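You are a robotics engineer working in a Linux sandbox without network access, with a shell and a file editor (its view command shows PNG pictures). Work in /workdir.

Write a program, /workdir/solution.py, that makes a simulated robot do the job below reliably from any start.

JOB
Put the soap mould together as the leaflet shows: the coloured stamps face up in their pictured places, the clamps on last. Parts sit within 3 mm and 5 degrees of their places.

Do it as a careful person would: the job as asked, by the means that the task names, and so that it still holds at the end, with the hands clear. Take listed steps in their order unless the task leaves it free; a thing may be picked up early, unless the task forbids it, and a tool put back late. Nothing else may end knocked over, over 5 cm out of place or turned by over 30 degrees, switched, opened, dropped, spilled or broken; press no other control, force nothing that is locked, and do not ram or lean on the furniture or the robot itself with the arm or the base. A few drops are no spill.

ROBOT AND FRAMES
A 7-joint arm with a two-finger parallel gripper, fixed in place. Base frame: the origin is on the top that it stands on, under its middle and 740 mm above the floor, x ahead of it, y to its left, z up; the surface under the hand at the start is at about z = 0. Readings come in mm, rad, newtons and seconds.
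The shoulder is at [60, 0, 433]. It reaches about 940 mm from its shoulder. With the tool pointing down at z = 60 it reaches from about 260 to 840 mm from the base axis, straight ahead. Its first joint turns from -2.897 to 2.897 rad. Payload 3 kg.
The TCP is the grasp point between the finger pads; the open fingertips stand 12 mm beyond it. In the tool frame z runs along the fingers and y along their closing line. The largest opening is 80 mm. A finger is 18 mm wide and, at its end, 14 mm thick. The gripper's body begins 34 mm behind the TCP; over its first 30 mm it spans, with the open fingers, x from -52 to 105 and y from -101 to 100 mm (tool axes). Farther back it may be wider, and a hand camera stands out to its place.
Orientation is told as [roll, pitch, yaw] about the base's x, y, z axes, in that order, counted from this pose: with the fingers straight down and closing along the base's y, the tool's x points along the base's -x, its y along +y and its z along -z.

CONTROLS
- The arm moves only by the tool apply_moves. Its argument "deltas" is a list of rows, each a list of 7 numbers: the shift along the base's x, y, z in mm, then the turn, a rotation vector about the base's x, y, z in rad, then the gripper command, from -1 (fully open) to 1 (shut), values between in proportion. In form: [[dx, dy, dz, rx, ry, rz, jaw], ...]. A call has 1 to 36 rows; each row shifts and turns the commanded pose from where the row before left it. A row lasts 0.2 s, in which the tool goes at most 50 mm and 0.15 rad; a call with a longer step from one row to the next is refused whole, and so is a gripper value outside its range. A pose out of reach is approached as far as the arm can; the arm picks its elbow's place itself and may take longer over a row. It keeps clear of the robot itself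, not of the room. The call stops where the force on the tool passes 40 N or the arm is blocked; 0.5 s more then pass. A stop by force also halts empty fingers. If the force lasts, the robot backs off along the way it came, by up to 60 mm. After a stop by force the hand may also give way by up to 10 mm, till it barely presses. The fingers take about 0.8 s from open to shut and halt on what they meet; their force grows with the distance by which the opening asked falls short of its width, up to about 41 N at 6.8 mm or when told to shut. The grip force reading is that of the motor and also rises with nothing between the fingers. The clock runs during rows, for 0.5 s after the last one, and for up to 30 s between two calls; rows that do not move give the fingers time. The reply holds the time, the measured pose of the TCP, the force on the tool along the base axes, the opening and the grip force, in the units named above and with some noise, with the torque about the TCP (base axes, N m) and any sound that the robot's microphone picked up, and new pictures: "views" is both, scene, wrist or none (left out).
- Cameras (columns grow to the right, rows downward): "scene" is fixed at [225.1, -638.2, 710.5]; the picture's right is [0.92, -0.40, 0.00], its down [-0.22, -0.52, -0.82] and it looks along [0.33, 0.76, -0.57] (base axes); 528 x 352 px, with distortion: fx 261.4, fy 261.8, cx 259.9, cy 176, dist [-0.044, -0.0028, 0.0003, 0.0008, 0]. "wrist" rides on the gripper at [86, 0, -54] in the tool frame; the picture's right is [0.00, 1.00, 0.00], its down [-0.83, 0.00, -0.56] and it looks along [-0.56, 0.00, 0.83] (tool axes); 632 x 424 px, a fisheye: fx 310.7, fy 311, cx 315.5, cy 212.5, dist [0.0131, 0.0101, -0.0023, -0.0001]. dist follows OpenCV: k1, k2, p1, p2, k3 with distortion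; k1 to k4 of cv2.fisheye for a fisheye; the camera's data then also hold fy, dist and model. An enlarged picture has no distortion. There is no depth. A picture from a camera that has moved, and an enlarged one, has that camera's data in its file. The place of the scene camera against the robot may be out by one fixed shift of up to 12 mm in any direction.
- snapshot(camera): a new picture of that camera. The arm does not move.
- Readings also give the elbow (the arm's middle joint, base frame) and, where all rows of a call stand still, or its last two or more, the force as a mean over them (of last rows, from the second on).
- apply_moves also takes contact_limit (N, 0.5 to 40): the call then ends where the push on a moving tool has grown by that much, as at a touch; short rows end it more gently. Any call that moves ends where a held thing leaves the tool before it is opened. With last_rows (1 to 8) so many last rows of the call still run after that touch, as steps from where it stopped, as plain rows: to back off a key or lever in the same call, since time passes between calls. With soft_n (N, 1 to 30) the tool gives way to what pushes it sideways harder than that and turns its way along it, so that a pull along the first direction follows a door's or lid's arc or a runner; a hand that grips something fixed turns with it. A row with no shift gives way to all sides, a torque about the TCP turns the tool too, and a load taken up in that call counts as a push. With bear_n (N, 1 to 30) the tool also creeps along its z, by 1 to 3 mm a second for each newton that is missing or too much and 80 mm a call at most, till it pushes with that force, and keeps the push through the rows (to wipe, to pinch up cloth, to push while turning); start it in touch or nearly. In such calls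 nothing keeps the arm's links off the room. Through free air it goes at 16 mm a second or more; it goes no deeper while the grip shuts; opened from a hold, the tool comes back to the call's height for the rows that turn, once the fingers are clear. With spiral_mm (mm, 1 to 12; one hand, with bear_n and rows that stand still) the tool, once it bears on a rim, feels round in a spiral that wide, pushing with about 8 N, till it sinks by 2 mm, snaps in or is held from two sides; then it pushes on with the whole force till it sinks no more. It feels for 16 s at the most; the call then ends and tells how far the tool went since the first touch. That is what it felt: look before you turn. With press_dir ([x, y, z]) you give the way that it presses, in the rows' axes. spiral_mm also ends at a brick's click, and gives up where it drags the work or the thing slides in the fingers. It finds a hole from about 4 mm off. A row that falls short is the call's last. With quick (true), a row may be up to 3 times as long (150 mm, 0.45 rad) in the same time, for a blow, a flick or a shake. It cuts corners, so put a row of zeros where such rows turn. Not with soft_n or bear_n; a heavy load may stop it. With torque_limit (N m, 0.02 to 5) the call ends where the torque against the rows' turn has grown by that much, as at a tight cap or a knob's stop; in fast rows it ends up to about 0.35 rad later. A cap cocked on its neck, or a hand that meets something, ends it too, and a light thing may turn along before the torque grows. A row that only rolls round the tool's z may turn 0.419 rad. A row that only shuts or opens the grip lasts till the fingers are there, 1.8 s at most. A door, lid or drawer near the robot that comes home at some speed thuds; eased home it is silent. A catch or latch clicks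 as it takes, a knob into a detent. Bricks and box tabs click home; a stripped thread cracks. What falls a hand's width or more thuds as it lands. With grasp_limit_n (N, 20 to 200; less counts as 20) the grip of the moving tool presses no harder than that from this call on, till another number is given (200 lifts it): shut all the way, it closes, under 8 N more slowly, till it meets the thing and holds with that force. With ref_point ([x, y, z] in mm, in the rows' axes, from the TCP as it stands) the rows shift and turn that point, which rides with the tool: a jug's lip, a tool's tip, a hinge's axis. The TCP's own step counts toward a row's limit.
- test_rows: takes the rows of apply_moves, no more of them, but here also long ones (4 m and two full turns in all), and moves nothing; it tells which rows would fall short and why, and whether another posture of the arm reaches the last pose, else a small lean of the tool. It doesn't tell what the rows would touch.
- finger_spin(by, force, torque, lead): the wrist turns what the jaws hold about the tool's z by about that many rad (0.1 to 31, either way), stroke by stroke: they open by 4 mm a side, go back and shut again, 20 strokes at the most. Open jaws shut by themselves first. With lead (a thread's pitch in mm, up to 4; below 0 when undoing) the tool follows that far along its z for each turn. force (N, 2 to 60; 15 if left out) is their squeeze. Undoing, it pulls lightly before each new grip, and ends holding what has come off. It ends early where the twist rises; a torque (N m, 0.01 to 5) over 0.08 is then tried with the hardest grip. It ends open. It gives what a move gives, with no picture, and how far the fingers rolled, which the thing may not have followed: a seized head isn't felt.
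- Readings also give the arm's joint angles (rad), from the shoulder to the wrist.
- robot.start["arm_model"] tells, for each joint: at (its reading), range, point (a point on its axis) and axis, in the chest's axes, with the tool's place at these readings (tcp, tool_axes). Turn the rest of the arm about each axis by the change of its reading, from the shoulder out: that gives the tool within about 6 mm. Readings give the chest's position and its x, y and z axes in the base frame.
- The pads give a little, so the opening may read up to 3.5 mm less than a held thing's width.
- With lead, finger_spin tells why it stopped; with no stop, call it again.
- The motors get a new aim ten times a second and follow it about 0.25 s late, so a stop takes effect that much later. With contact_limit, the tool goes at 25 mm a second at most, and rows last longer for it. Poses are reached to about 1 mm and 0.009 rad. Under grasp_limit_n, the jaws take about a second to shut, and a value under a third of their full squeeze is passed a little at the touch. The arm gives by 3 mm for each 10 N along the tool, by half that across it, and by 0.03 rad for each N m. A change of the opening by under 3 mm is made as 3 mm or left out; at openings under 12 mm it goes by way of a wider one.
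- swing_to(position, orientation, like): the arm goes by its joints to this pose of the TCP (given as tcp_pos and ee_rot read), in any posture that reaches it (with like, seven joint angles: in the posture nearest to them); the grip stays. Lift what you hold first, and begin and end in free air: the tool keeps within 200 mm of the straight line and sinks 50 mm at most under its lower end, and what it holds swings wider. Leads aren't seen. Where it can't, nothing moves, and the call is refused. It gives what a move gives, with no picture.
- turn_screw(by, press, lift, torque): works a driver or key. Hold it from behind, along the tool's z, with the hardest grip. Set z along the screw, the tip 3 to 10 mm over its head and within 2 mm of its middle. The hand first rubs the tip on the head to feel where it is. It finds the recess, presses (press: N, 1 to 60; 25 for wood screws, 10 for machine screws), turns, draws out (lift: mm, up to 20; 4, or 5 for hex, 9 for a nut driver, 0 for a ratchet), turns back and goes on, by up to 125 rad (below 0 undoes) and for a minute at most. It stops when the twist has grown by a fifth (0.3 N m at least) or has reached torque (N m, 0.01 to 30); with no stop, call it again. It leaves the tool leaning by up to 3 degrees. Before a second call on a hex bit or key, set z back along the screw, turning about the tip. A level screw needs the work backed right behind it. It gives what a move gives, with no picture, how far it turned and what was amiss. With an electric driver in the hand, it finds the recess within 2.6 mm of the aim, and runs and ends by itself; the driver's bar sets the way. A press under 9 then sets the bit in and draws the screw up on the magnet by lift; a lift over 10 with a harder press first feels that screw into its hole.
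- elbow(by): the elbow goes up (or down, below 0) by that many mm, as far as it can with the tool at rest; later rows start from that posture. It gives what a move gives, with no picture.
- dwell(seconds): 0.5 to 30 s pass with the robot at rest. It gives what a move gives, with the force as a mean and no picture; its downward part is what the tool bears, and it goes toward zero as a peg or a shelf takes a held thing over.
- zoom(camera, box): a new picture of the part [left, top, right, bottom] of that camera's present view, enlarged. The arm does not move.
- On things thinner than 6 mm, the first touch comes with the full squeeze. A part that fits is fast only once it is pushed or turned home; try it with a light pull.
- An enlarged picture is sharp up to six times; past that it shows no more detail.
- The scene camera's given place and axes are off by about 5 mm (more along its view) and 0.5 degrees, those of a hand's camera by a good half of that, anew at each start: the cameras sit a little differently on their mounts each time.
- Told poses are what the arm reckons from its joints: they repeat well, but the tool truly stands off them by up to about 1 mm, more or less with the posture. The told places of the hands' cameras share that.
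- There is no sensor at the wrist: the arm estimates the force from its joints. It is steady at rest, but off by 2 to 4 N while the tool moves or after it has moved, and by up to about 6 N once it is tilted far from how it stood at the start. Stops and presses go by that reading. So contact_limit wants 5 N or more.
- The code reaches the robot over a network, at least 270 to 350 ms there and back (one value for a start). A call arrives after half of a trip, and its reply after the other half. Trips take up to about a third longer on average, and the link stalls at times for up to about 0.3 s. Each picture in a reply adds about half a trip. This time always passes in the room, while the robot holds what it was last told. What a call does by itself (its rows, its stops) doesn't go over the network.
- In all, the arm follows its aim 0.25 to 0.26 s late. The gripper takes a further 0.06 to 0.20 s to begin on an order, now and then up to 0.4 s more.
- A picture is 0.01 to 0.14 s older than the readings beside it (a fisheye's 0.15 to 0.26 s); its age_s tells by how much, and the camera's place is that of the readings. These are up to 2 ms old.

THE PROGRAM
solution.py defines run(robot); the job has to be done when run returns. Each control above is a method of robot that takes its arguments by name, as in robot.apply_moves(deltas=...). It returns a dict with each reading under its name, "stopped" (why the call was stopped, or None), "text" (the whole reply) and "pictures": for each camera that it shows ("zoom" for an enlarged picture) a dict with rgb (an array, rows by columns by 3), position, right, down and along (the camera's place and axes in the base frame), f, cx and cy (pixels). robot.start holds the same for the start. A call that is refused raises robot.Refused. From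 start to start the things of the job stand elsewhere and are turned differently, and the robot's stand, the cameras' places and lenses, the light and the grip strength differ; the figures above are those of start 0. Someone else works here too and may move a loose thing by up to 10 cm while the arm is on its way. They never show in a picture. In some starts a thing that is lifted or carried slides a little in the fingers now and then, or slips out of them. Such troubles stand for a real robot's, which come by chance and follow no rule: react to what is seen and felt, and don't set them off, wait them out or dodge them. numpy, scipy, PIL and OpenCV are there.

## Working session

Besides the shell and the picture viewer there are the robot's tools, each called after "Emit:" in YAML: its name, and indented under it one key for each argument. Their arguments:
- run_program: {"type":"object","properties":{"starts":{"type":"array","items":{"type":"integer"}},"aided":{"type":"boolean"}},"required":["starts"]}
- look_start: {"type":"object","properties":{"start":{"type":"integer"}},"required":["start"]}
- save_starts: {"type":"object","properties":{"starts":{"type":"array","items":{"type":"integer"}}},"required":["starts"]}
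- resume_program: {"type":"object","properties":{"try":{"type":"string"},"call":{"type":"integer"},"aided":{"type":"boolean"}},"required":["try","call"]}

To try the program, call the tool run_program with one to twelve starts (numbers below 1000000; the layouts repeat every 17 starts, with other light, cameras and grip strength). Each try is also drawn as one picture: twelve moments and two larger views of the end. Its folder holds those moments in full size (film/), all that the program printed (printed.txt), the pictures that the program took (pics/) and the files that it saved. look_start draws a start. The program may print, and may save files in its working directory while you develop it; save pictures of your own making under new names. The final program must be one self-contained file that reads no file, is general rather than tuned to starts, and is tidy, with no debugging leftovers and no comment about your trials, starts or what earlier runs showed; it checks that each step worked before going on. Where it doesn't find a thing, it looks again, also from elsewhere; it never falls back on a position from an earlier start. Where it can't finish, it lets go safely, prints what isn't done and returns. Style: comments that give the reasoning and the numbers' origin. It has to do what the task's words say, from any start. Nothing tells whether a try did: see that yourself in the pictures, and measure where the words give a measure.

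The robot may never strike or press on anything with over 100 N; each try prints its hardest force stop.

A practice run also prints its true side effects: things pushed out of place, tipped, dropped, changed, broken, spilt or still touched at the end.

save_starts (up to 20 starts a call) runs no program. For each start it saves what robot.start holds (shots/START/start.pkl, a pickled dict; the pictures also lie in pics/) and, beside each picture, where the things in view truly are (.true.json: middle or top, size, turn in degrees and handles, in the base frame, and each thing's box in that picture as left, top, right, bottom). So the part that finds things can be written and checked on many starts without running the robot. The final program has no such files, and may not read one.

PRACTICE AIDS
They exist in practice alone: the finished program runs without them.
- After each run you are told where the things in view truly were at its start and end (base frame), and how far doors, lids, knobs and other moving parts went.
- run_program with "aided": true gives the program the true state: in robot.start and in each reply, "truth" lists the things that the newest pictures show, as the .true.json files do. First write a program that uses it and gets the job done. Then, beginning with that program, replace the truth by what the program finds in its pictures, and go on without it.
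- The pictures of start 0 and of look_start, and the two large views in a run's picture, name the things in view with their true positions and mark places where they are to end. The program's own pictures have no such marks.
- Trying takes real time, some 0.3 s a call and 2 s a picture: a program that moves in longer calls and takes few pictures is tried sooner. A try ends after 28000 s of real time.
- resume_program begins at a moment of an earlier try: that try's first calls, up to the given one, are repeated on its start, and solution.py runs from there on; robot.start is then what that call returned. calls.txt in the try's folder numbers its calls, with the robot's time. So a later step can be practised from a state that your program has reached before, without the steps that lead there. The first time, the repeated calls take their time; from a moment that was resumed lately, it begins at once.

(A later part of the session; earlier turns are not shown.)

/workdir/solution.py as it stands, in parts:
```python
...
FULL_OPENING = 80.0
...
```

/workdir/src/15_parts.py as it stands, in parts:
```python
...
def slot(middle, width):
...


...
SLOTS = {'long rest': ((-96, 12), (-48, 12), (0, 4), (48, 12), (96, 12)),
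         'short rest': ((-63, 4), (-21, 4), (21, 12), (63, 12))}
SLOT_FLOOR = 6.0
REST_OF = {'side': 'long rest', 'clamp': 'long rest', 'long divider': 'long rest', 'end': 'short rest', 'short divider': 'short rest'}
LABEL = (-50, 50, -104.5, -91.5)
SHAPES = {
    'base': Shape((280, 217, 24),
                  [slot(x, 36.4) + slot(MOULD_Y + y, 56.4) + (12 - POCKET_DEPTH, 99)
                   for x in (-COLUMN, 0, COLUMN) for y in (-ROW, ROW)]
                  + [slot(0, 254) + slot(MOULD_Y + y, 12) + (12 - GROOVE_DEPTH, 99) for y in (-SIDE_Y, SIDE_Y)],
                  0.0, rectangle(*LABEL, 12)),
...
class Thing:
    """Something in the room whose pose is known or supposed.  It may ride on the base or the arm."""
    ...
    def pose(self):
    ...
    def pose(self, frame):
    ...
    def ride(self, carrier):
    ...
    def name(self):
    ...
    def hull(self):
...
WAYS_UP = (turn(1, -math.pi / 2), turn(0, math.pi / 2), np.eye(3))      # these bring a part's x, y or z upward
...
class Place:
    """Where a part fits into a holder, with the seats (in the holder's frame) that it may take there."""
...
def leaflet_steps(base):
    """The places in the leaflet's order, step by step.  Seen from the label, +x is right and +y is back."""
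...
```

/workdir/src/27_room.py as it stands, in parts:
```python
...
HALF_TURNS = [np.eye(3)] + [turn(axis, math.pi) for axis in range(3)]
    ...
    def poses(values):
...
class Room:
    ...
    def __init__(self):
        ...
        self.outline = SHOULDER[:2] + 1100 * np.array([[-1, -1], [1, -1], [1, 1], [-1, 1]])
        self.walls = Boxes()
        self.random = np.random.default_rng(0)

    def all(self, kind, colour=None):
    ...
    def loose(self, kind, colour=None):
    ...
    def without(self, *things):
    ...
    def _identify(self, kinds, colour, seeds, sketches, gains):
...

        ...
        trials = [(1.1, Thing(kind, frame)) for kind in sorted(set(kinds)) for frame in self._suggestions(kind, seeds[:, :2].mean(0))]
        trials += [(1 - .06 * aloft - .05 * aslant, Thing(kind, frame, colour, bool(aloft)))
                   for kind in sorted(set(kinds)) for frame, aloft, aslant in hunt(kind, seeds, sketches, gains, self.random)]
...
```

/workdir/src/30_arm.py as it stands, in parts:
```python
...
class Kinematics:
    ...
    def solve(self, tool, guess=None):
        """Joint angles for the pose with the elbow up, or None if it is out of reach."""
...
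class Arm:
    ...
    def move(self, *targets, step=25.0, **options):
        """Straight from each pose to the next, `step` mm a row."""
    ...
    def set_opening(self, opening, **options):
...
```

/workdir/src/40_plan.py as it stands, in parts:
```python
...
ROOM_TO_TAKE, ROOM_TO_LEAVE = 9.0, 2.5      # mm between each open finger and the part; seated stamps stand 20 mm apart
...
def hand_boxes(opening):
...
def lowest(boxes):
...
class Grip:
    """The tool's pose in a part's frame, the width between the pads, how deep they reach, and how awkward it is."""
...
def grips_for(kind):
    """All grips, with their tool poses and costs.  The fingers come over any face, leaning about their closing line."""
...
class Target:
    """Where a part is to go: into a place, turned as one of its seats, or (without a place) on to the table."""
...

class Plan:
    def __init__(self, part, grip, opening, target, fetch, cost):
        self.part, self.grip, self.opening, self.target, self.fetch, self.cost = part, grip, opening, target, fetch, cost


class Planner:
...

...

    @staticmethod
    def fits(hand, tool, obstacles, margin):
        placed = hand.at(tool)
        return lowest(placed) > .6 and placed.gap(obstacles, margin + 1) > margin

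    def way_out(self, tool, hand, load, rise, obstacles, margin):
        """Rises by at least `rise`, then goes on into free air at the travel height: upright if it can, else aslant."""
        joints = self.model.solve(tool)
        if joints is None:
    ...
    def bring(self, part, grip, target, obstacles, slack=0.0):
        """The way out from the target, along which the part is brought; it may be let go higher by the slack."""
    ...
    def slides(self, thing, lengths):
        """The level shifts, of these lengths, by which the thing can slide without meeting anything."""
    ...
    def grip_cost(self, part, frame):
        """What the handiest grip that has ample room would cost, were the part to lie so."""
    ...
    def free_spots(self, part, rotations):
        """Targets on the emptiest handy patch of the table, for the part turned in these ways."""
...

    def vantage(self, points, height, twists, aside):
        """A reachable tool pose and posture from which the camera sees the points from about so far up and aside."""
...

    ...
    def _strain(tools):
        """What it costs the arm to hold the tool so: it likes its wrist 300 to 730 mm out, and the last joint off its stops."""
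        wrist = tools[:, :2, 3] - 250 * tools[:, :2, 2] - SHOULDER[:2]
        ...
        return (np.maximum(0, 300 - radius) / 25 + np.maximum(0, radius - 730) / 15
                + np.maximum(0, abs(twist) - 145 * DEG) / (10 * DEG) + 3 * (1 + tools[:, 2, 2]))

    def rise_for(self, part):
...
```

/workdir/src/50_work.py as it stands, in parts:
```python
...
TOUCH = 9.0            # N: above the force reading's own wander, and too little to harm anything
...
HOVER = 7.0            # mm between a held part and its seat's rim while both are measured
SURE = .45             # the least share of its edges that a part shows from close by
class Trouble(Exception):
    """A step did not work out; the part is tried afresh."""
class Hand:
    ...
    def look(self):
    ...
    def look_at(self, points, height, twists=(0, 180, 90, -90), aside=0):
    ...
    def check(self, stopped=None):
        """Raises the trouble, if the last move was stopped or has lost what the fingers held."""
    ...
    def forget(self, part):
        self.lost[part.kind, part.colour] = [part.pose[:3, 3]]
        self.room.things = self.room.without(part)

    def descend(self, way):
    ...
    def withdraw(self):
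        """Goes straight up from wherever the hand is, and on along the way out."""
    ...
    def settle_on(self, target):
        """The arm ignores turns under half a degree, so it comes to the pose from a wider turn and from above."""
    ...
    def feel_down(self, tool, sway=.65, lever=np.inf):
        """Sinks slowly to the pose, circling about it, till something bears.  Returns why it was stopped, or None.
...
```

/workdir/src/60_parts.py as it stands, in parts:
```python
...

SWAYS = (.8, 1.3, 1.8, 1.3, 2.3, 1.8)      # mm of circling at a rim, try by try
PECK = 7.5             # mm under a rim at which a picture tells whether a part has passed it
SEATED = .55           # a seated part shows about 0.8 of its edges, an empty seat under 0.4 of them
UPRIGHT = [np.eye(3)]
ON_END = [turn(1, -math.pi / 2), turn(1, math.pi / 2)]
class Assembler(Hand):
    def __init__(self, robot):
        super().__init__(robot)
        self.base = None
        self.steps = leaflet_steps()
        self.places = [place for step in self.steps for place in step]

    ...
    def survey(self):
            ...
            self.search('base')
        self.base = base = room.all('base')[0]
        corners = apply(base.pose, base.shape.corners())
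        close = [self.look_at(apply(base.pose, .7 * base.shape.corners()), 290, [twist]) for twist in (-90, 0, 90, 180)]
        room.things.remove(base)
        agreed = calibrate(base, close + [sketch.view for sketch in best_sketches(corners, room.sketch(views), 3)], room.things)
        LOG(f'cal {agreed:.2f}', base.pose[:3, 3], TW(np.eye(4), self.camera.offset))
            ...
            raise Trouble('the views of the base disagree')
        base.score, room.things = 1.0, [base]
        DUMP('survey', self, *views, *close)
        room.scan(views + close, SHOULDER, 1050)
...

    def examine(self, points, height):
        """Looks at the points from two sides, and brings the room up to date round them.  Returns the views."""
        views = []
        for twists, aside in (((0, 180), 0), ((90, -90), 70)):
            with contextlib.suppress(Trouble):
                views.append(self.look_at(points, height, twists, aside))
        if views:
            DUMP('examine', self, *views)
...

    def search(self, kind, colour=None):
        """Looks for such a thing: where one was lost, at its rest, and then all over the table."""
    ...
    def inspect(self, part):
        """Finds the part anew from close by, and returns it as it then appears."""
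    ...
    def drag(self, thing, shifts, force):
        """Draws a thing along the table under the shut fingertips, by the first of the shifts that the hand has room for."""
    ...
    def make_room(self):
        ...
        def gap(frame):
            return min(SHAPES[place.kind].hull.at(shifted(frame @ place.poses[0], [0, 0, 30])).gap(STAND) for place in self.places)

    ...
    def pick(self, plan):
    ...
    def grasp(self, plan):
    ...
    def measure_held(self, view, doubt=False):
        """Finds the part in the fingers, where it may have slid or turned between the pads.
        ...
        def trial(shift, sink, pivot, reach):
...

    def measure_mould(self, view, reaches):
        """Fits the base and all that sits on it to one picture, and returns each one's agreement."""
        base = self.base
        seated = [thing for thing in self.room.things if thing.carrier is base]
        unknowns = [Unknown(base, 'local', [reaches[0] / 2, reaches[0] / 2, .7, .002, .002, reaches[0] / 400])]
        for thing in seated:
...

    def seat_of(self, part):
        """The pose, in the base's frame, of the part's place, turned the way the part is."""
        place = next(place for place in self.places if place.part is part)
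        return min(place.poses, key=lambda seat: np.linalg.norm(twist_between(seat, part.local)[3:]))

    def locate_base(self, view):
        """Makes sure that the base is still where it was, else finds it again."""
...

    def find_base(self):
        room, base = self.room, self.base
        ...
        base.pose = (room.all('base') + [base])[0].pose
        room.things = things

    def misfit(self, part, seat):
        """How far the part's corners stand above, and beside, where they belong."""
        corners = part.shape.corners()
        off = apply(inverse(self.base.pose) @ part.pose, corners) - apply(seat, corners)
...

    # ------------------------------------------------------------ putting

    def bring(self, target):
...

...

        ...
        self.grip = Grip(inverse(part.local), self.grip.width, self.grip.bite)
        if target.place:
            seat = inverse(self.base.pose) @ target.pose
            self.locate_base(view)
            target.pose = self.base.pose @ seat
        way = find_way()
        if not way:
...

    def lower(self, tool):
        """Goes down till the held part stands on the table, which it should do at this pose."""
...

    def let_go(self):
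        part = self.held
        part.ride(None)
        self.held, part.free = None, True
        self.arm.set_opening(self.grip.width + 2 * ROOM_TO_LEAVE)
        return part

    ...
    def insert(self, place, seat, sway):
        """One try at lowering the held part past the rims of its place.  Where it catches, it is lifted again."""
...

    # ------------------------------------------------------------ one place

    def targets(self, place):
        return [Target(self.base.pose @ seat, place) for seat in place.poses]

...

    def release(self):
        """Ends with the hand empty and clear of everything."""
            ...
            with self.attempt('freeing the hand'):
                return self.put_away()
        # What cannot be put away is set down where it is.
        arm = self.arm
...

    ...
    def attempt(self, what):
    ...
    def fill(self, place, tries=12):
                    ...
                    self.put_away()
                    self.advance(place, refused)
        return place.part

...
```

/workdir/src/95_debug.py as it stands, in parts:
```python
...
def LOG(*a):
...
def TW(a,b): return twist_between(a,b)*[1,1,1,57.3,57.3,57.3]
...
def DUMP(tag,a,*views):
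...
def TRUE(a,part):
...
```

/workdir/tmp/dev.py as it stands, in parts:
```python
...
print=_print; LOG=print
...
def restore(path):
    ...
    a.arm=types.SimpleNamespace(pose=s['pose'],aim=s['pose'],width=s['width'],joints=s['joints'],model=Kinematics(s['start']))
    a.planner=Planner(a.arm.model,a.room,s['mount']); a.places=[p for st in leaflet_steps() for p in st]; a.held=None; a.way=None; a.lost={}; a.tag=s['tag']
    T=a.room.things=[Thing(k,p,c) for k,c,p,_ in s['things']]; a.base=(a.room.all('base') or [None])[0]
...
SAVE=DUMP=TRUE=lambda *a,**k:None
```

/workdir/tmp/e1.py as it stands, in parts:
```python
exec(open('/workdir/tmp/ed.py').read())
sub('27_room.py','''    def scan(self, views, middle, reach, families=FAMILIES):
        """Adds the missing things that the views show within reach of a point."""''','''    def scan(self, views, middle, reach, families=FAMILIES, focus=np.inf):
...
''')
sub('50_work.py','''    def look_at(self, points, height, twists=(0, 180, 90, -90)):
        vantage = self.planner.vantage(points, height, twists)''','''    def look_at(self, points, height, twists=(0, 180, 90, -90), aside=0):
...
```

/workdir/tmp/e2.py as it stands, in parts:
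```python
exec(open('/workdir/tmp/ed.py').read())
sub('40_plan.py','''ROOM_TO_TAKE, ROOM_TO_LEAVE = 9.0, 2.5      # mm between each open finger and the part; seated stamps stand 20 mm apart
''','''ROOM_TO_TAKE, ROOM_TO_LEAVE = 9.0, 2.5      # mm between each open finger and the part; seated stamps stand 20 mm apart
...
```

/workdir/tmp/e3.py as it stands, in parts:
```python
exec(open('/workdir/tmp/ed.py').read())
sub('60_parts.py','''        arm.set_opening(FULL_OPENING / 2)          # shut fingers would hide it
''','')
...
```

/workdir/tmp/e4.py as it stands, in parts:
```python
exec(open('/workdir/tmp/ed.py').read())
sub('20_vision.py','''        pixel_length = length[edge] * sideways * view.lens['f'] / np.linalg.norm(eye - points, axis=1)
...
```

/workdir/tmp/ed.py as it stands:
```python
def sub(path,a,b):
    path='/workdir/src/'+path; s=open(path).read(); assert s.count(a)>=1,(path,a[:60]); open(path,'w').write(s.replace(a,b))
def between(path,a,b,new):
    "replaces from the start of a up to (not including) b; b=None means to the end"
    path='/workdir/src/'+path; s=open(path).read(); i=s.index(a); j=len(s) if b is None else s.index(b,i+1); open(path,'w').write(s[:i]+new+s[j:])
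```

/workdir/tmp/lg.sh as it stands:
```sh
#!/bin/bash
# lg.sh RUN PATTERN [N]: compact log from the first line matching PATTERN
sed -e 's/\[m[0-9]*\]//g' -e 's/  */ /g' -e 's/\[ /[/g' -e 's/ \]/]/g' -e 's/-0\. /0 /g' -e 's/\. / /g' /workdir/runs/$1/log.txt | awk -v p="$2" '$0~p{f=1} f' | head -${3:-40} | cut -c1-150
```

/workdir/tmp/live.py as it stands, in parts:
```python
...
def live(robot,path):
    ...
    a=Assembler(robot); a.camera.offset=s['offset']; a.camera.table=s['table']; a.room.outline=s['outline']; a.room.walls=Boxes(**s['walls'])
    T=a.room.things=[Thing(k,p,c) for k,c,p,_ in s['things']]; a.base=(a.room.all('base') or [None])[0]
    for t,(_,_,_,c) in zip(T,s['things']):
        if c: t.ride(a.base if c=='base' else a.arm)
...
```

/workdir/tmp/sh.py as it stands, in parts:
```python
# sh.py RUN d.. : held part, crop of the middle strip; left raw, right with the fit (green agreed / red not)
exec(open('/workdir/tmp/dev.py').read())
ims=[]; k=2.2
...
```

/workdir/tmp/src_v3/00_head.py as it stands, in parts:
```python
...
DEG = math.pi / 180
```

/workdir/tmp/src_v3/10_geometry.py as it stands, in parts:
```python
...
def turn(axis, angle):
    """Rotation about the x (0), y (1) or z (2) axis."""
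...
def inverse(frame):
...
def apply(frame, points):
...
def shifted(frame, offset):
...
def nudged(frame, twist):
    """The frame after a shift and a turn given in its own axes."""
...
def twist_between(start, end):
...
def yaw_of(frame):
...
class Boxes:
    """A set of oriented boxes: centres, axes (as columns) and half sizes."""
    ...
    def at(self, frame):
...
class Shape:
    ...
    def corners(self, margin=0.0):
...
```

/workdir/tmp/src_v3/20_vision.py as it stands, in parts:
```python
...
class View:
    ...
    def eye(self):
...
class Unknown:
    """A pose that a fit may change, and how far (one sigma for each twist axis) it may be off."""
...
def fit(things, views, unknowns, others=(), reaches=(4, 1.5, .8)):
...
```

```bash
cd /workdir && python - <<'E'
exec(open('/workdir/tmp/ed.py').read())
sub('15_parts.py',"SLOT_FLOOR = 6.0\n","SLOT_FLOOR, SLOT_DEPTH = 6.0, 14.0\n")
sub('40_plan.py',"    def vantage(self",'''    def resting_places(self, part, rotations):
        """Targets where the part stays as it is put.  A divider on its edge does so only in a slot."""
        size = part.shape.size
        if size[1] > 10 or abs(rotations[0][2, 1]) > .5:
            return self.free_spots(part, rotations)
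        seats = [(rest, pose((0, y, SLOT_FLOOR - 10 + abs(rotation[2]) @ size / 2), half @ rotation))
                 for rest in self.room.things for y, thickness in SLOTS.get(rest.kind, ()) if thickness == size[1]
                 for rotation in rotations for half in HALF_TURNS[::3]]
        return [Target(seat, Place(rest, part.kind, [seat], rims=((SLOT_DEPTH,), .5))) for rest, seat in seats]

    def vantage(self''')
# hints
sub('27_room.py',"        self.walls = Boxes()\n","        self.walls = Boxes()\n        self.forgotten = []                      # a thing is often found again as it was\n")
sub('27_room.py',"""        trials += [(1 - .06 * aloft""","""        trials += [(1.05, Thing(thing.kind, thing.pose, colour, thing.free)) for thing in self.forgotten
                   if thing.kind in kinds and thing.colour == colour]
        trials += [(1 - .06 * aloft""")
sub('50_work.py',"        self.room.things = self.room.without(part)\n","        part.ride(None)\n        self.room.things, self.room.forgotten = self.room.without(part), self.room.forgotten[-5:] + [part]\n")
sub('60_parts.py',"""        self.base = None
        self.steps = leaflet_steps()
""","""        self.base = Thing('base', np.eye(4))
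        self.steps = leaflet_steps(self.base)
""")
sub('60_parts.py',"""        self.base = base = room.all('base')[0]
""","""        base = self.base
        base.pose = room.all('base')[0].pose
""")
sub('60_parts.py',"        room.things.remove(base)\n","        room.things = room.without(*room.all('base'))\n")
sub('60_parts.py',"        base.score, room.things = 1.0, [base]\n","        room.things = [base]\n")
sub('60_parts.py',"place.poses[0]","place.seats[0]")
between('60_parts.py',"SWAYS = (","PECK =","""# The tries at a rim: mm of circling, and mm aside along and across the part in case the pictures mislead.
# Circles of 1.3 mm find a groove from 2 mm off; wider ones press too hard on its walls.
TRIES = ((.8, 0, 0), (1.3, 0, 0), (1.3, 1.5, 0), (1.3, -1.5, 0), (1.3, 0, 1.3), (1.3, 0, -1.3))
""")
between('60_parts.py',"    def measure_mould","    def seat_of",'''    def measure(self, holder, view, reaches):
        """Fits the base (or a rest) and all that is seated on it to one picture, and returns each one's agreement."""
        seated = [thing for thing in self.room.things if thing.carrier is holder]
        unknowns = [Unknown(holder, 'local', [reaches[0] / 2, reaches[0] / 2, .7, .002, .002, reaches[0] / 400])]
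        unknowns[0].prior = pose([*holder.pose[:2, 3], holder.shape.size[2] / 2], turn(2, yaw_of(holder.pose)))
        for thing in seated:
            unknowns.append(Unknown(thing, 'local', [.3, .3, .15, .004, .001, .003]))
            unknowns[-1].prior = self.seat_of(thing)
        probes = fit([holder] + seated, [view], unknowns, self.room.without(holder, *seated), reaches)
        SAVE(view, probes)
        return {thing: agreement(thing, probes) for thing in [holder] + seated}

''')
sub('60_parts.py',"min(place.poses,","min(place.seats,")
between('60_parts.py',"    def locate_base","    def find_base",'''    def locate(self, holder, view):
        """Whether the view shows the holder about where it was.  A poor fit may have taken a groove for an edge, and is tried from beside."""
        before, best = holder.pose, (.42, holder.pose)
        for x, y in ((0, 0), (0, 6), (0, -6), (6, 0), (-6, 0)):
            holder.pose = nudged(before, [x, y, 0, 0, 0, 0])
            best = max(best, (self.measure(holder, view, (6, 3, 1.5))[holder], holder.pose), key=lambda trial: trial[0])
            if best[0] > .55:
                break
        holder.pose = best[1]
        LOG(f'  locate {best[0]:.2f}', x, y, TW(before, holder.pose))
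        return best[1] is not before

''')
sub('60_parts.py',"""        room.things = things

""","""        room.things = things
        for view in views:
            self.locate(base, view)

""")
between('60_parts.py',"    def misfit","    # ------------------------------------------------------------ putting",'''    @staticmethod
    def misfit(part, target):
        """How far the part's lower corners stand above, and beside, where they belong."""
        meant = apply(target.pose, part.shape.corners())
        off = (apply(part.pose, part.shape.corners()) - meant)[meant[:, 2] < target.pose[2, 3]]
        return off[:, 2].max(), np.linalg.norm(off[:, :2], axis=1).max()

''')
sub('60_parts.py',"""        if target.place:
            seat = inverse(self.base.pose) @ target.pose
            self.locate_base(view)
            target.pose = self.base.pose @ seat
""","""        if target.place and not self.locate(target.place.holder, view):
            self.find_base()
            raise Trouble(f'the {target.place.holder.name} is not where it was')
""")
between('60_parts.py',"    def let_go","    # ------------------------------------------------------------ one place",'''    def insert(self, target, sway, along, across):
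        """One try at lowering the held part past the rims of its place.  Where it catches, it is lifted again."""
        part, place, arm = self.held, target.place, self.arm

        def tool(height, along=0, across=0):
            return shifted(nudged(target.pose, [along, across, 0, 0, 0, 0]) @ inverse(part.local), [0, 0, height])

        def lies_under(height, doubt=False):
            view = self.look()
            self.measure_held(view, doubt)
            score = self.measure(place.holder, view, (3, 1.5, .9))[place.holder]
            above, beside = self.misfit(part, target)
            LOG(f'  try {sway, along, across} base {score:.2f} above {above:.1f}/{height:.1f} beside {beside:.1f}', TW(target.pose, part.pose), arm.reply['stopped'] and 'stop', arm.force)
            return above < height and beside < 3

        self.settle_on(tool(place.rims[0] + HOVER))
        lies_under(np.inf, doubt=sway > TRIES[0][0])
        if np.linalg.norm(twist_between(self.grip.tool, inverse(part.local))[3:]) > 7 * DEG:
            raise Trouble(f'the {part.name} has turned in the fingers')
        self.settle_on(tool(place.rims[0] + 4))
        for rim in place.rims:
            end = max(rim - PECK, place.drop)
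            if not arm.move(tool(rim + 1.5), step=2.5, contact_limit=TOUCH):
                self.feel_down(tool(end, along, across), sway, part.shape.size[0] / 2)
            self.check()
            if not lies_under(max((rim + end) / 2, 1.8)):
                break
        else:
            if end == place.drop:
                return True
            arm.move(tool(place.drop), step=2.5, contact_limit=TOUCH)
            self.check()
            if lies_under(place.drop + 4):
                return True
        self.check(arm.move(shifted(arm.aim, [0, 0, max(2, tool(place.rims[0] + 3)[2, 3] - arm.aim[2, 3])]), step=8))
        return False

    def let_go(self):
        part = self.held
        part.ride(None)
        self.held, part.free = None, True
        self.arm.set_opening(self.grip.width + 2 * ROOM_TO_LEAVE)

    def put(self, target):
        """Brings the held part to the target and opens the fingers there."""
        part = self.held
        self.bring(target)
        if not target.place:
            self.lower(target.pose @ inverse(part.local))
        elif not any(self.insert(target, *manner) for manner in TRIES):
            raise Trouble(f'the {part.name} does not go in')
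        self.let_go()
        part.pose = pose([*part.pose[:2, 3], target.pose[2, 3]], target.pose[:3, :3])

    def seat(self, target):
        """Puts the held part into its place in the mould, and makes sure that it sits there."""
        target.place.tried = target
        self.put(target)
        self.check(self.arm.move(shifted(self.arm.aim, [0, 0, self.way.poses[1][2, 3] - self.arm.aim[2, 3]]), step=9))
        seated = self.confirm(target, self.look())
        self.withdraw()
        if not seated:
            raise Trouble(f'the {target.place.name} does not sit in its place')

    def first_handy(self, targets):
        """One of the targets to which the held part can be brought."""
        obstacles = self.planner.obstacles(self.held)
        return next((target for target in self.room.random.permutation(targets)
                     if self.planner.bring(self.held, self.grip, target, obstacles, 1.5)), None)

    def regrip(self):
        """Stands the held divider on the table and takes it as planned again, before it can fall over."""
        part, plan = self.held, self.plan
        self.withdraw()
        target = self.first_handy(self.planner.free_spots(part, [turn(0, math.pi * (part.pose[2, 2] < 0))]))
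        if not target:
            raise Trouble(f'there is nowhere to stand the {part.name}')
        self.put(target)
        self.arm.move(part.pose @ plan.grip.tool, step=2.5, contact_limit=TOUCH)
        self.grasp(plan)

    def confirm(self, target, view):
        """Whether the picture shows a part sitting at the target.  If so, its place counts as filled."""
        DUMP('confirm', self, view)
        self.measure(self.base, view, (4, 2, 1))
        place = target.place
        part = Thing(place.kind, target.pose, place.colour)
        # The sigmas are those of a part within its play.
        unknown = Unknown(part, 'local', [.4, .4, .4, .006, .003, .004])
        others = [thing for thing in self.room.things if thing.carrier or thing.hull.gap(part.hull, 0) > -3]
        score = agreement(part, fit([part], [view], [unknown], others, (2, 1)))
        LOG(f'  confirm {part.name} {score:.2f} above/beside', np.array(self.misfit(part, target)))
        TRUE(self, part)
        if score > SEATED and max(self.misfit(part, target)) < 2.5:
            part.ride(self.base)
            place.part, self.room.things = part, others + [part]
        return place.part is part

    def audit(self):
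        """Looks into the mould from two sides.  A place whose part is in sight but not borne out counts as empty again."""
        base, scores = self.base, []
        for twists in ((0, 180), (90, -90)):
            view = self.look_at(apply(base.pose, .75 * base.shape.corners() + [0, 0, 20]), 240, twists)
            DUMP('audit', self, view)
            if not self.locate(base, view):
                self.find_base()
                raise Trouble('the base is not where it was')
            scores.append(self.measure(base, view, (3, 1.5, .9)))
        LOG('  audit', *[f'{p.name[:6]} {scores[0][p.part]:.2f}/{scores[1][p.part]:.2f}' for p in self.places if p.part])
        for place in self.places:
            if place.part and 0 < max(score[place.part] for score in scores) < SURE:
                place.tried = Target(self.seat_of(place.part), place)
                self.forget(place.part)
                place.part = None

''')
between('60_parts.py',"    def targets(self","    def release",'''    def choose(self, place, refused):
        """Finds a loose part for the place from close by; of two, the handier."""
        if not self.room.loose(place.kind, place.colour):
            self.search(place.kind, place.colour)
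        parts = self.room.loose(place.kind, place.colour)
        if len(parts) > 1:
            plans = [self.planner.plan(part, targets_in(place), refused) for part in parts]
            parts = [parts[np.argmin([plan.cost if plan else np.inf for plan in plans])]]
        return self.inspect(parts[0])

    def plan_for(self, part, place, refused):
        """A plan that seats the part, or else brings it to where a better grip can be had; or None."""
        planner, frame, spots = self.planner, part.pose, []
        plan = planner.plan(part, targets_in(place), refused)
        if plan and (plan.grip.cost < 2 or place.eased):
            return plan
        for spot in planner.resting_places(part, UPRIGHT):
            part.pose = spot.pose
            better = planner.plan(part, targets_in(place), refused)
            if better and (not plan or better.grip.cost < plan.grip.cost - 1):
                spots.append(spot)
        part.pose = frame
        # No one grip brings a plank from its flat side to its edge: it is first stood on its end.
        return planner.plan(part, spots, refused) or plan or planner.plan(part, planner.resting_places(part, ON_END), refused)

    def advance(self, place, refused):
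        """Seats a part in the place, or else moves one to where it can be taken better."""
        planner = self.planner
        if self.held and 'divider' in place.kind and self.plan.target.place is place and self.plan.regrips < 2:
            self.plan.regrips += 1
            self.regrip()
            return self.seat(self.plan.target)
        self.put_away()
        if place.tried:
            # The part may have dropped in after all; the search by colour would miss wood on wood.
            target, place.tried = place.tried, None
            if self.confirm(target, self.look_at(apply(target.pose, SHAPES[place.kind].corners(30)), 190)):
                return
        part = self.choose(place, refused)
        plan = self.plan_for(part, place, refused)
        if not plan:
            shifts = sorted(planner.slides(part, (30, 60, 90, 130)),
                            key=lambda shift: planner.grip_cost(part, shifted(part.pose, shift)) + np.linalg.norm(shift) / 40)
            return self.drag(part, shifts, 8)
        LOG(f'  plan {plan.cost:.1f}', 'seat' if plan.target.place is place else 'aside', plan.grip.tool[:3, 3], f'lean {np.degrees(np.arccos(-(part.pose @ plan.grip.tool)[2, 2])):.0f} bite', plan.grip.bite)
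        refused.append(plan.grip)
        self.pick(plan)
        if plan.target.place is place:
            return self.seat(plan.target)
        self.put(plan.target)
        refused.clear()
        place.eased = plan.target.pose[2, 2] > .5

    def put_away(self):
        """Frees the hand: what it holds is put where it will stay, as nearly as can be the way up it is."""
        self.withdraw()
        if self.held:
            ways = sorted((turn(0, flip) @ way for way in WAYS_UP for flip in (0, math.pi)), key=lambda way: -way[2] @ self.held.pose[2, :3])
            targets = (self.first_handy(self.planner.resting_places(self.held, [way])) for way in ways[:3])
            target = next(filter(None, targets), None)
            if not target:
                raise Trouble(f'there is nowhere to put the {self.held.name}')
            self.put(target)
            self.withdraw()

''')
sub('60_parts.py',"                    self.put_away()\n                    self.advance(place, refused)","                    self.advance(place, refused)")
sub('40_plan.py',"part, grip, opening, target, fetch, cost\n","part, grip, opening, target, fetch, cost\n        self.regrips = 0\n")
sub('40_plan.py',"class Plan:","def targets_in(place):\n    return [Target(seat, place) for seat in place.seats]\n\n\nclass Plan:")
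s=open('tmp/live.py').read().replace("a.base=(a.room.all('base') or [None])[0]","k=T.index(a.room.all('base')[0]); a.base.pose=T[k].pose; T[k]=a.base"); open('tmp/live.py','w').write(s)
s=open('tmp/dev.py').read().replace("a.places=[p for st in leaflet_steps() for p in st]; ","").replace("    for t,(_,_,_,c) in zip(T,s['things']):","    a.places=[p for st in leaflet_steps(a.base) for p in st]\n    for t,(_,_,_,c) in zip(T,s['things']):"); open('tmp/dev.py','w').write(s)
E
grep -n "set_opening(FULL\|\.poses\b" src/60_parts.py | cut -c1-140; grep -n "opening" src/50_work.py | cut -c1-140
```

```text
124:        LOG('  drag', shift, ways[0].poses[0][:3, 3], ways[0].poses[0][:3, 2])
126:        self.check(arm.move(ways[0].poses[0], step=2.5, contact_limit=TOUCH))
266:        self.travel(way.poses[-1], way.joints)
278:        self.check(self.arm.move(*way.poses[:0:-1], step=14))
344:        self.check(self.arm.move(shifted(self.arm.aim, [0, 0, self.way.poses[1][2, 3] - self.arm.aim[2, 3]]), step=9))
100:            self.arm.set_opening(self.grip.width + 2 * ROOM_TO_LEAVE)
```

```bash
cd /workdir && python - <<'E'
exec(open('/workdir/tmp/ed.py').read())
sub('60_parts.py',"""            self.put(target)
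            self.withdraw()

""","""            self.put(target)
            self.withdraw()
        self.arm.set_opening(FULL_OPENING)

""")
E
cat tmp/live.py > tmp/job.py; cat >> tmp/job.py <<'E'
def run(robot):
    a=live(robot,'024_start109/d105'); place=a.places[10]; arm=a.arm
    part=a.inspect(Thing('long divider',pose((678,239,29),turn(2,-150*DEG)))); plan=a.planner.plan(part,targets_in(place)); a.pick(plan)
    a.regrip(); LOG('regripped'); a.measure_held(a.look())
    t=a.first_handy(a.planner.free_spots(part,[np.eye(3)])); a.bring(t)
    arm.move(shifted(nudged(t.pose,[0,0,0,.3,0,0])@inverse(part.local),[0,0,12]),step=8); arm.set_opening(80)
    with a.attempt('drop'): a.held=None; a.forget(part)
    for p in a.places[10:]:
        LOG(p.name,f"t={arm.reply['t']:.0f}")
        if not a.fill(p): break
    with a.attempt('audit'): a.audit()
    a.release()
E
./build.sh tmp/job.py; python -m pyflakes solution.py 2>/dev/null | head
```

```text
(no output)
```

Emit:
resume_program:
  try: "024_start109"
  call: 466
  aided: true

```text
start 109: the program ran to its end; ended at 1084 s after 100 calls; force stops 0; side effects: none; picture: runs/029_start109/film.png
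truly, at the start (base frame, mm): pink soap stamp middle [479.0, -84.0, 6.0], turned -18.0 degrees; orange soap stamp middle [212.0, -21.0, 6.0], turned -129.0 degrees; yellow soap stamp middle [68.0, -163.0, 6.0], turned -56.0 degrees; green soap stamp middle [230.0, -346.0, 6.0], turned -6.0 degrees; purple soap stamp middle [558.0, -51.0, 6.0], turned 59.0 degrees; blue soap stamp middle [181.0, -71.0, 6.0], turned -134.0 degrees; dark mould clamp middle [440.0, 329.0, 14.0], turned 57.0 degrees; dark mould clamp middle [654.0, 281.0, 20.0], turned -150.0 degrees; long divider middle [678.0, 239.0, 29.0], turned -150.0 degrees; mould side middle [702.0, 198.0, 33.0], turned -150.0 degrees; mould side middle [725.0, 156.0, 33.0], turned 30.0 degrees; short divider middle [307.0, -169.0, 29.0], turned -132.0 degrees; short divider middle [338.0, -197.0, 29.0], turned -132.0 degrees; mould end middle [369.0, -226.0, 29.0], turned -132.0 degrees; mould end middle [481.0, -351.0, 23.0], turned -14.0 degrees; leaflet middle [710.0, -152.0, 133.0], turned -136.0 degrees
truly, at the end (base frame, mm): pink soap stamp middle [483.0, 92.0, 26.0], turned 45.0 degrees; orange soap stamp middle [443.0, 53.0, 26.0], turned -135.0 degrees; yellow soap stamp middle [403.0, 13.0, 26.0], turned -135.0 degrees; green soap stamp middle [428.0, 146.0, 26.0], turned -135.0 degrees; purple soap stamp middle [390.0, 106.0, 26.0], turned -135.0 degrees; blue soap stamp middle [350.0, 67.0, 26.0], turned 45.0 degrees; dark mould clamp middle [440.0, 329.0, 14.0], turned 57.0 degrees; dark mould clamp middle [654.0, 281.0, 20.0], turned -150.0 degrees; long divider middle [678.0, 239.0, 92.0], turned -69.0 degrees; mould side middle [473.0, 23.0, 43.0], turned 45.0 degrees; mould side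 middle [360.0, 137.0, 43.0], turned -135.0 degrees; short divider middle [307.0, -169.0, 29.0], turned -132.0 degrees; short divider middle [338.0, -197.0, 29.0], turned -132.0 degrees; mould end middle [354.0, 18.0, 47.0], turned -45.0 degrees; mould end middle [478.0, 142.0, 47.0], turned 135.0 degrees; slotted rest middle [678.0, 239.0, 10.0], turned -150.0 degrees
long divider: the long divider has slid too far in the fingers
long divider: there is nowhere to put the long divider
long divider: there is nowhere to put the long divider
long divider: there is nowhere to put the long divider
long divider: there is nowhere to put the long divider
long divider: there is nowhere to put the long divider
long divider: there is nowhere to put the long divider
long divider: there is nowhere to put the long divider
long divider: there is nowhere to put the long divider
long divider: there is nowhere to put the long divider
long divider: there is nowhere to put the long divider
```

```bash
cd /workdir && tmp/lg.sh 029_start109 "near" 60 | grep -v "nowhere" | tail -42 | cut -c1-140
```

```text
[d5] held 0.80 [0.4 -0.7 0.3 -0.8 -0.8 -0.3]
 true-est [-0.3 1 -0.4] tilt 0 est 0.5
long divider t=938
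[d6][d7] inspect 0.83 [286.2 -392.8 2.1] up [0 -1 -0.] [0 0 0 0 -0.1 179.8]
 true-est [0.6 0.1 -0.6] tilt 90 est 89.9
 plan 8.1 aside [-2.1 -13.2 0.] lean 20 bite 3.2
[d8] near 0.86 [0.3 -0.3 0.3 0 0 0.2]
 width 44.8
[d9] held 0.71 [0.3 -0.1 0.7 0.1 -0.1 0.2]
 held again 0.71 [0.3 -0.1 0.7 0.1 -0.1 0.2]
 true-est [-0.3 0.3 -0.6] tilt 90 est 89.9
 locate 0.64 0 0 [-0.4 -0.4 -0.6 0.1 0.1 0.]
[d10] held 0.78 [-0.4 0.6 -0.2 -0.1 0 -0.]
 true-est [-0.5 -0.5 -1.1] tilt 90 est 89.8
 try (0.8, 0, 0) base 0.68 above 20.4/inf beside 1.1 [-20.3 1 0.1 -0.3 -0.2 -0.1] None [-3.4 -0.4 -0.4]
[d11] held 0.71 [-0.3 -0.2 0.2 0.2 0 0.]
 held again 0.71 [-0.3 -0.2 0.2 0.2 0 0.]
 true-est [0 -0.8 -0.7] tilt 90 est 90.0
 try (0.8, 0, 0) base 0.63 above 6.5/10.2 beside 0.7 [-6.4 0.1 0.1 0.5 0 0.3] None [-3 -0.1 -1.]
[d12] held 0.69 [0.6 -0.1 -0.4 -0.1 0 0.]
 held again 0.69 [0.6 -0.1 -0.4 -0.1 0 0.]
 true-est [-0.5 -1.1 -0.6] tilt 90 est 90.0
 try (0.8, 0, 0) base 0.53 above 0.9/4.5 beside 0.7 [-0.9 0.2 0.4 -0.1 0 0.3] None [-2.1 1.2 -2.4]
[d13] inspect 0.56 [678.5 237.6 98.4] up [1 0 -0.] [-6.8 0.4 -0.3 -0.2 0.2 -179.6]
 true-est [-6.4 0.6 0.3] tilt 90 est 89.9
 plan 4.4 aside [80.4 0 12.1] lean 20 bite 20
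[d14] near 0.75 [0.5 0.3 0.3 0.1 -0.2 -0.1]
 width 3.2
[d15] held 0.68 [-0.6 0.7 0.6 -0.6 2.3 0.1]
 held again 0.76 [-7.7 0.6 0 -0.7 0.4 0.2]
 true-est [-0.4 0 0.5] tilt 0 est 0.8
 locate 0.71 0 0 [0.3 0.3 -0.1 -0.2 -0.2 0.2]
!! long divider: the long divider has slid too far in the fingers
[d16] locate 0.53 -6 0 [1 1.4 0.2 0 -0.6 0.1]
[d17] locate 0.56 0 0 [-0.1 0.1 0.2 0 0.1 -0.1]
 audit pink s 0.78/0.78 orange 0.85/0.73 yellow 0.86/0.90 green 0.88/0.82 purple 0.88/0.67 blue s 0.75/0.91 side 0.64/0.60 side 0.68/0.70 en
[d18] held 0.73 [0.7 0 -0.5 0.3 0.7 -0.3]
 true-est [0.6 -0.8 0.2] tilt 90 est 89.0
 locate 0.71 0 0 [-0.4 0.9 -0.1 0.2 0 0.1]
[d19] held 0.78 [0.5 0 0.6 0.8 -0.7 0.2]
 true-est [0.1 -0.9 -0.1] tilt 91 est 89.2
 try (0.8, 0, 0) base 0.76 above 21.1/inf beside 1.5 [20.7 -0.5 0.4 1.1 -0.9 0.2] None [-1.9 -1 -1.9]
```

```bash
cd /workdir && cat > tmp/t9.py <<'E'
exec(open('/workdir/tmp/dev.py').read())
a,vs=restore('runs/029_start109/d15'); a.measure_held(vs[0]); part=a.held; P=a.planner
g=Grip(inverse(part.local),4,20); print(g.tool.round(2)); ob=P.obstacles(part)
for t in P.resting_places(part,[np.eye(3)]):
    tool=shifted(t.pose@g.tool,[0,0,2]); hand=hand_boxes(9)
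    print(t.place.holder.kind,tool[:3,3],tool[:3,2],'fits',P.fits(hand,tool,ob,.5),'ik',P.model.solve(tool),'bring',bool(P.bring(part,g,t,ob,1.5)))
E
python tmp/t9.py
```

```text
  held 0.68 [-0.58  0.67  0.61 -0.56  2.31  0.14]
  held again 0.76 [-7.67  0.61 -0.   -0.66  0.38  0.18]
[[-0.35  0.   -0.94 88.37]
 [-0.01  1.    0.01 -0.69]
 [ 0.94  0.01 -0.35 12.83]
 [ 0.    0.    0.    1.  ]]
long rest [755.96 280.79  44.04] [-0.82 -0.46 -0.35] fits True ik None bring False
long rest [601.44 194.99  44.04] [ 0.82  0.45 -0.35] fits False ik None bring False
short rest [ 246.82 -233.43   43.19] [ 0.64  0.69 -0.35] fits True ik [-1.55  0.84  0.15  2.34  0.86  1.1   0.03] bring False
short rest [ 367.22 -104.04   43.68] [-0.64 -0.69 -0.35] fits False ik [ 0.18  0.88 -0.12  2.18 -0.66  1.22 -0.14] bring False
short rest [ 277.79 -261.8    43.35] [ 0.64  0.69 -0.35] fits True ik [-1.5   0.87  0.17  2.25  0.89  1.13  0.09] bring False
short rest [ 398.19 -132.41   43.83] [-0.64 -0.69 -0.35] fits False ik [ 0.13  0.91 -0.13  2.09 -0.7   1.25 -0.2 ] bring False
```

```bash
cd /workdir && python - <<'E'
exec(open('/workdir/tmp/ed.py').read())
sub('60_parts.py',"for way in ways[:3])","for way in ways)")
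sub('40_plan.py',"+ 3 * (1 + tools[:, 2, 2]))","\n                + 3 * (1 + tools[:, 2, 2]) + 30 * np.maximum(0, tools[:, 2, 2] + .64) ** 2)")
sub('40_plan.py',"(10 * DEG) \n","(10 * DEG)\n")
sub('40_plan.py','''"""What it costs the arm to hold the tool so: it likes its wrist 300 to 730 mm out, and the last joint off its stops."""''','''"""What it costs the arm to hold the tool so.

        It likes its wrist 300 to 730 mm out, the last joint off its stops and the tool within 50 degrees of upright.
        """''')
sub('60_parts.py',"""        views = []
        for twists, aside in (((0, 180), 0), ((90, -90), 70)):
            with contextlib.suppress(Trouble):
                views.append(self.look_at(points, height, twists, aside))
""","""        views, tall = [], max(0, np.ptp(points[:, 2]) - 80)      # what stands tall shows best from beside
        for twists, aside in (((0, 180), 0), ((90, -90), 70)):
            with contextlib.suppress(Trouble):
                views.append(self.look_at(points, height, twists, aside + tall))
""")
E
./build.sh tmp/job.py
```

```text
(no output)
```

Emit:
resume_program:
  try: "024_start109"
  call: 466
  aided: true

```text
start 109: the program ran to its end; ended at 1553 s after 315 calls; force stops 0; side effects: none; picture: runs/030_start109/film.png
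truly, at the start (base frame, mm): pink soap stamp middle [479.0, -84.0, 6.0], turned -18.0 degrees; orange soap stamp middle [212.0, -21.0, 6.0], turned -129.0 degrees; yellow soap stamp middle [68.0, -163.0, 6.0], turned -56.0 degrees; green soap stamp middle [230.0, -346.0, 6.0], turned -6.0 degrees; purple soap stamp middle [558.0, -51.0, 6.0], turned 59.0 degrees; blue soap stamp middle [181.0, -71.0, 6.0], turned -134.0 degrees; dark mould clamp middle [440.0, 329.0, 14.0], turned 57.0 degrees; dark mould clamp middle [654.0, 281.0, 20.0], turned -150.0 degrees; long divider middle [678.0, 239.0, 29.0], turned -150.0 degrees; mould side middle [702.0, 198.0, 33.0], turned -150.0 degrees; mould side middle [725.0, 156.0, 33.0], turned 30.0 degrees; short divider middle [307.0, -169.0, 29.0], turned -132.0 degrees; short divider middle [338.0, -197.0, 29.0], turned -132.0 degrees; mould end middle [369.0, -226.0, 29.0], turned -132.0 degrees; mould end middle [481.0, -351.0, 23.0], turned -14.0 degrees; leaflet middle [710.0, -152.0, 133.0], turned -136.0 degrees
truly, at the end (base frame, mm): pink soap stamp middle [483.0, 92.0, 26.0], turned 45.0 degrees; orange soap stamp middle [443.0, 53.0, 26.0], turned -135.0 degrees; yellow soap stamp middle [403.0, 13.0, 26.0], turned -135.0 degrees; green soap stamp middle [429.0, 146.0, 26.0], turned -135.0 degrees; purple soap stamp middle [390.0, 106.0, 26.0], turned -135.0 degrees; blue soap stamp middle [350.0, 67.0, 26.0], turned 45.0 degrees; dark mould clamp middle [440.0, 329.0, 14.0], turned 57.0 degrees; dark mould clamp middle [654.0, 281.0, 20.0], turned -150.0 degrees; long divider middle [418.0, 63.0, 53.0], turned -94.0 degrees; mould side middle [475.0, 20.0, 43.0], turned 45.0 degrees; mould side middle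 [360.0, 137.0, 43.0], turned -135.0 degrees; short divider middle [301.0, -164.0, 29.0], turned -131.0 degrees; short divider middle [341.0, -180.0, 29.0], turned -131.0 degrees; mould end middle [354.0, 18.0, 47.0], turned -45.0 degrees; mould end middle [478.0, 142.0, 47.0], turned 135.0 degrees; soap mould base middle [414.0, 82.0, 12.0], turned -135.0 degrees
long divider: the long divider cannot be brought there in this grip
long divider: the long divider has slid too far in the fingers
long divider: the long divider has slid too far in the fingers
long divider: the long rest is not where it was
long divider: the long divider does not go in
long divider: the long divider has slid too far in the fingers
long divider: the short rest is not where it was
long divider: the long rest is not where it was
long divider: the long rest is not where it was
long divider: the short rest is not where it was
freeing the hand: the long rest is not where it was
freeing the hand: the short rest is not where it was
freeing the hand: the short rest is not where it was
```

```bash
cd /workdir && tmp/lg.sh 030_start109 "d13" 100 | grep -v "nowhere\|held again\| held " | head -52 | cut -c1-140
```

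```text
[d13] inspect 0.67 [677.9 238.9 91.7] up [1 0 0.] [-0.3 0.4 -0.2 0.2 0.5 0.1]
 true-est [0.3 0.9 -0.6] tilt 90 est 89.5
 plan 6.5 aside [95.9 0 3.] lean 29 bite 5
[d14] near 0.82 [0.1 0 -0.4 -0.2 0 0.]
 width 3.0
!! long divider: the long divider cannot be brought there in this grip
 true-est [-11.5 -1.1 -6.7] tilt 91 est 89.6
 locate 0.70 0 0 [0.2 -0.2 0.7 0.1 0 -0.1]
 true-est [-12.8 -1.3 -6.5] tilt 90 est 89.7
 try (0.8, 0, 0) base 0.77 above 21.3/inf beside 0.5 [21.2 -0.3 0.2 -0.1 -0.3 0.] None [-2.6 -0.9 -1.4]
 true-est [-14.1 -1.5 -7.3] tilt 90 est 89.0
 try (0.8, 0, 0) base 0.78 above 14.1/10.2 beside 0.6 [13.6 0.2 2 -0.3 -1 0.] stop [-0.9 -2.6 0.]
 true-est [-13.7 -1.4 -7.5] tilt 89 est 89.9
 try (1.3, 0, 0) base 0.80 above 20.3/inf beside 0.1 [20.2 -0.1 -0.2 -0.1 0.1 -0.1] None [-0.7 -2.3 -1.5]
 true-est [-15.7 -1.8 -8.8] tilt 90 est 88.9
 try (1.3, 0, 0) base 0.80 above 15.6/10.2 beside 1.1 [15.1 1.1 2.3 -0.7 -1.1 0.3] stop [-1.9 -1.8 -1.3]
 true-est [-15.3 -1 -8.] tilt 89 est 89.9
 try (1.3, 1.5, 0) base 0.77 above 21.0/inf beside 0.7 [20.9 -0.3 0.2 -0.3 0.2 0.] None [-2.5 0.3 0.4]
 true-est [-15.7 -1.1 -8.6] tilt 89 est 89.8
 try (1.3, 1.5, 0) base 0.79 above 15.5/10.2 beside 1.5 [15.4 0.1 1.8 0.8 -0.2 0.] stop [-3.3 -1.2 0.3]
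 true-est [-8.5 -1.6 -5.1] tilt 89 est 88.9
 try (1.3, -1.5, 0) base 0.80 above 14.5/inf beside 5.0 [14.1 -0.4 -3.4 0 -1.1 -0.1] None [0.5 0 0.]
 true-est [-9.2 -1.1 -5.4] tilt 88 est 89.1
 try (1.3, -1.5, 0) base 0.80 above 10.2/10.2 beside 0.7 [9.9 0.2 0.8 -0.1 -0.8 -0.2] stop [-1.9 -1.2 -1.5]
 true-est [-11 -1 -5.7] tilt 89 est 87.9
 try (1.3, -1.5, 0) base 0.79 above 11.5/4.5 beside 1.6 [10.6 0.4 1.5 -0.2 -2.1 0.3] stop [-0.9 -2 -1.9]
 true-est [-9.5 -1.6 -5.3] tilt 87 est 89.9
 try (1.3, 0, 1.3) base 0.80 above 20.3/inf beside 1.0 [20.2 -0.2 -0.9 0.1 0 -0.2] None [-0.8 -2 -0.9]
 true-est [-0.6 -1.6 -1.] tilt 87 est 88.6
 try (1.3, 0, 1.3) base 0.79 above 2.0/10.2 beside 6.5 [1.4 0.5 -4.4 0.2 -1.4 0.4] None [-0.8 -2.4 6.1]
 true-est [-0.9 -1.1 0.2] tilt 86 est 86.0
 try (1.3, 0, -1.3) base 0.79 above 22.6/inf beside 4.8 [20.8 0 -1.3 0.3 4 -0.3] None [-2.8 -2.3 -1.1]
 true-est [-0.9 -1.2 -0.] tilt 90 est 89.7
 try (1.3, 0, -1.3) base 0.79 above 6.7/10.2 beside 1.1 [6.6 -0.8 -0.7 0.2 -0.3 -0.7] None [-1.9 -1.2 0.3]
 true-est [-1.7 -1.5 -0.5] tilt 90 est 89.2
 try (1.3, 0, -1.3) base 0.77 above 1.8/4.5 beside 1.4 [1.5 -0.4 -0.1 0.1 -0.8 0.1] None [-1.3 0.5 -1.7]
[d30] inspect 0.71 [677.6 239.1 92.1] up [1 0 0.] [-0.1 -0.4 -0.4 -0.2 0 -0.1]
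 true-est [-0.1 -1 -0.1] tilt 90 est 90.0
 plan 9.1 aside [80.4 0 12.1] lean 20 bite 20
[d31] near 0.76 [0.4 0.3 -0.2 0.3 0.3 0.2]
 width 3.8
 true-est [-0.4 0.3 0.3] tilt 0 est 0.5
 locate 0.68 0 0 [0.3 0.1 -0.1 -0.1 -0.2 0.2]
!! long divider: the long divider has slid too far in the fingers
 true-est [-0.4 -1.7 -0.2] tilt 90 est 89.8
 locate 0.74 0 0 [0.1 -0.1 -0.2 0.1 0.1 0.]
 true-est [-0.6 -1.3 0.1] tilt 90 est 90.0
 try (0.8, 0, 0) base 0.75 above 20.5/inf beside 0.8 [20.4 -0.1 0.7 0.4 -0.1 0.2] None [-1.4 -1.6 0.5]
 true-est [-0.7 -0.9 0.5] tilt 89 est 89.6
 try (0.8, 0, 0) base 0.75 above 6.3/10.2 beside 0.7 [6.1 0.4 -0.2 0.5 0.3 -0.1] None [-3.6 -2 -0.3]
 true-est [-0.3 -1.2 0.7] tilt 89 est 89.8
 try (0.8, 0, 0) base 0.72 above 0.9/4.5 beside 0.6 [0.9 -0.1 0.4 0 0.1 0.1] None [-3.3 -2.5 -0.2]
```

```bash
cd /workdir && cat > tmp/t9.py <<'E'
exec(open('/workdir/tmp/dev.py').read())
for d in (14,31):
    a,vs=restore(f'runs/030_start109/d{d}'); part=a.room.loose('long divider')[0]; P=a.planner; ob=P.obstacles(part)
    print([ (t.kind,t.pose[:3,3].round()) for t in a.room.things if not t.carrier])
    grips,tools,costs=grips_for(part.kind)
    for t in P.resting_places(part,[np.eye(3)]):
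        p=P.plan(part,[t])
        if p:
            tool=shifted(t.pose@p.grip.tool,[0,0,.5]); hand=hand_boxes(9); w=P.bring(part,p.grip,t,ob)
            print(t.place.holder.kind,f'{p.cost:.1f}',p.grip.tool[:3,3],p.grip.bite,'tool',tool[:3,3],tool[:3,2],'low',lowest(hand.at(tool)).round(1),'gap',hand.at(tool).gap(ob).round(1),'ik',P.model.solve(tool),w.joints)
print(P.model.range.T)
E
python tmp/t9.py
```

```text
[('leaflet', array([ 696., -139.,  132.])), ('short divider', array([ 307., -169.,   30.])), ('clamp', array([654., 281.,  19.])), ('clamp', array([440., 329.,  13.])), ('long rest', array([678., 239.,  10.])), ('base', array([414.,  83.,  12.])), ('short rest', array([ 354., -211.,   10.])), ('short divider', array([ 339., -195.,   29.])), ('long divider', array([678., 239.,  92.]))]
short rest 6.5 [95.89  0.    3.  ] 5 tool [ 242.28 -239.52   31.86] [ 0.59  0.64 -0.5 ] low 6.9 gap 2.6 ik [-1.5   0.8   0.16  2.4   0.9   0.93  0.04] [-1.43  0.41  0.15  2.43  0.87  1.19  0.31]
short rest 7.1 [80.35  0.   12.05] 20 tool [ 283.71 -256.48   41.03] [ 0.64  0.69 -0.34] low 4.8 gap 2.3 ik [-1.48  0.88  0.17  2.25  0.9   1.14  0.1 ] [-1.41  0.55  0.16  2.27  0.93  1.34  0.33]
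[('leaflet', array([ 696., -139.,  132.])), ('short divider', array([ 307., -169.,   30.])), ('clamp', array([654., 281.,  19.])), ('clamp', array([440., 329.,  12.])), ('long rest', array([678., 239.,  10.])), ('base', array([414.,  83.,  12.])), ('short rest', array([ 354., -211.,   10.])), ('short divider', array([ 339., -195.,   29.])), ('long divider', array([678., 239.,  92.]))]
short rest 10.4 [95.89  0.    3.  ] 5 tool [ 242.28 -239.52   31.86] [ 0.59  0.64 -0.5 ] low 6.9 gap 2.6 ik [-1.5   0.8   0.16  2.4   0.9   0.93  0.04] [-1.43  0.41  0.15  2.43  0.87  1.19  0.31]
short rest 9.1 [80.35  0.   12.05] 20 tool [ 283.71 -256.48   41.03] [ 0.64  0.69 -0.34] low 4.8 gap 2.3 ik [-1.48  0.88  0.17  2.25  0.9   1.14  0.1 ] [-1.41  0.55  0.16  2.27  0.93  1.34  0.33]
[[-2.86 -1.73 -2.86  0.1  -2.86 -0.58 -3.65]
 [ 2.86  1.73  2.86  3.04  2.86  3.12  2.08]]
```

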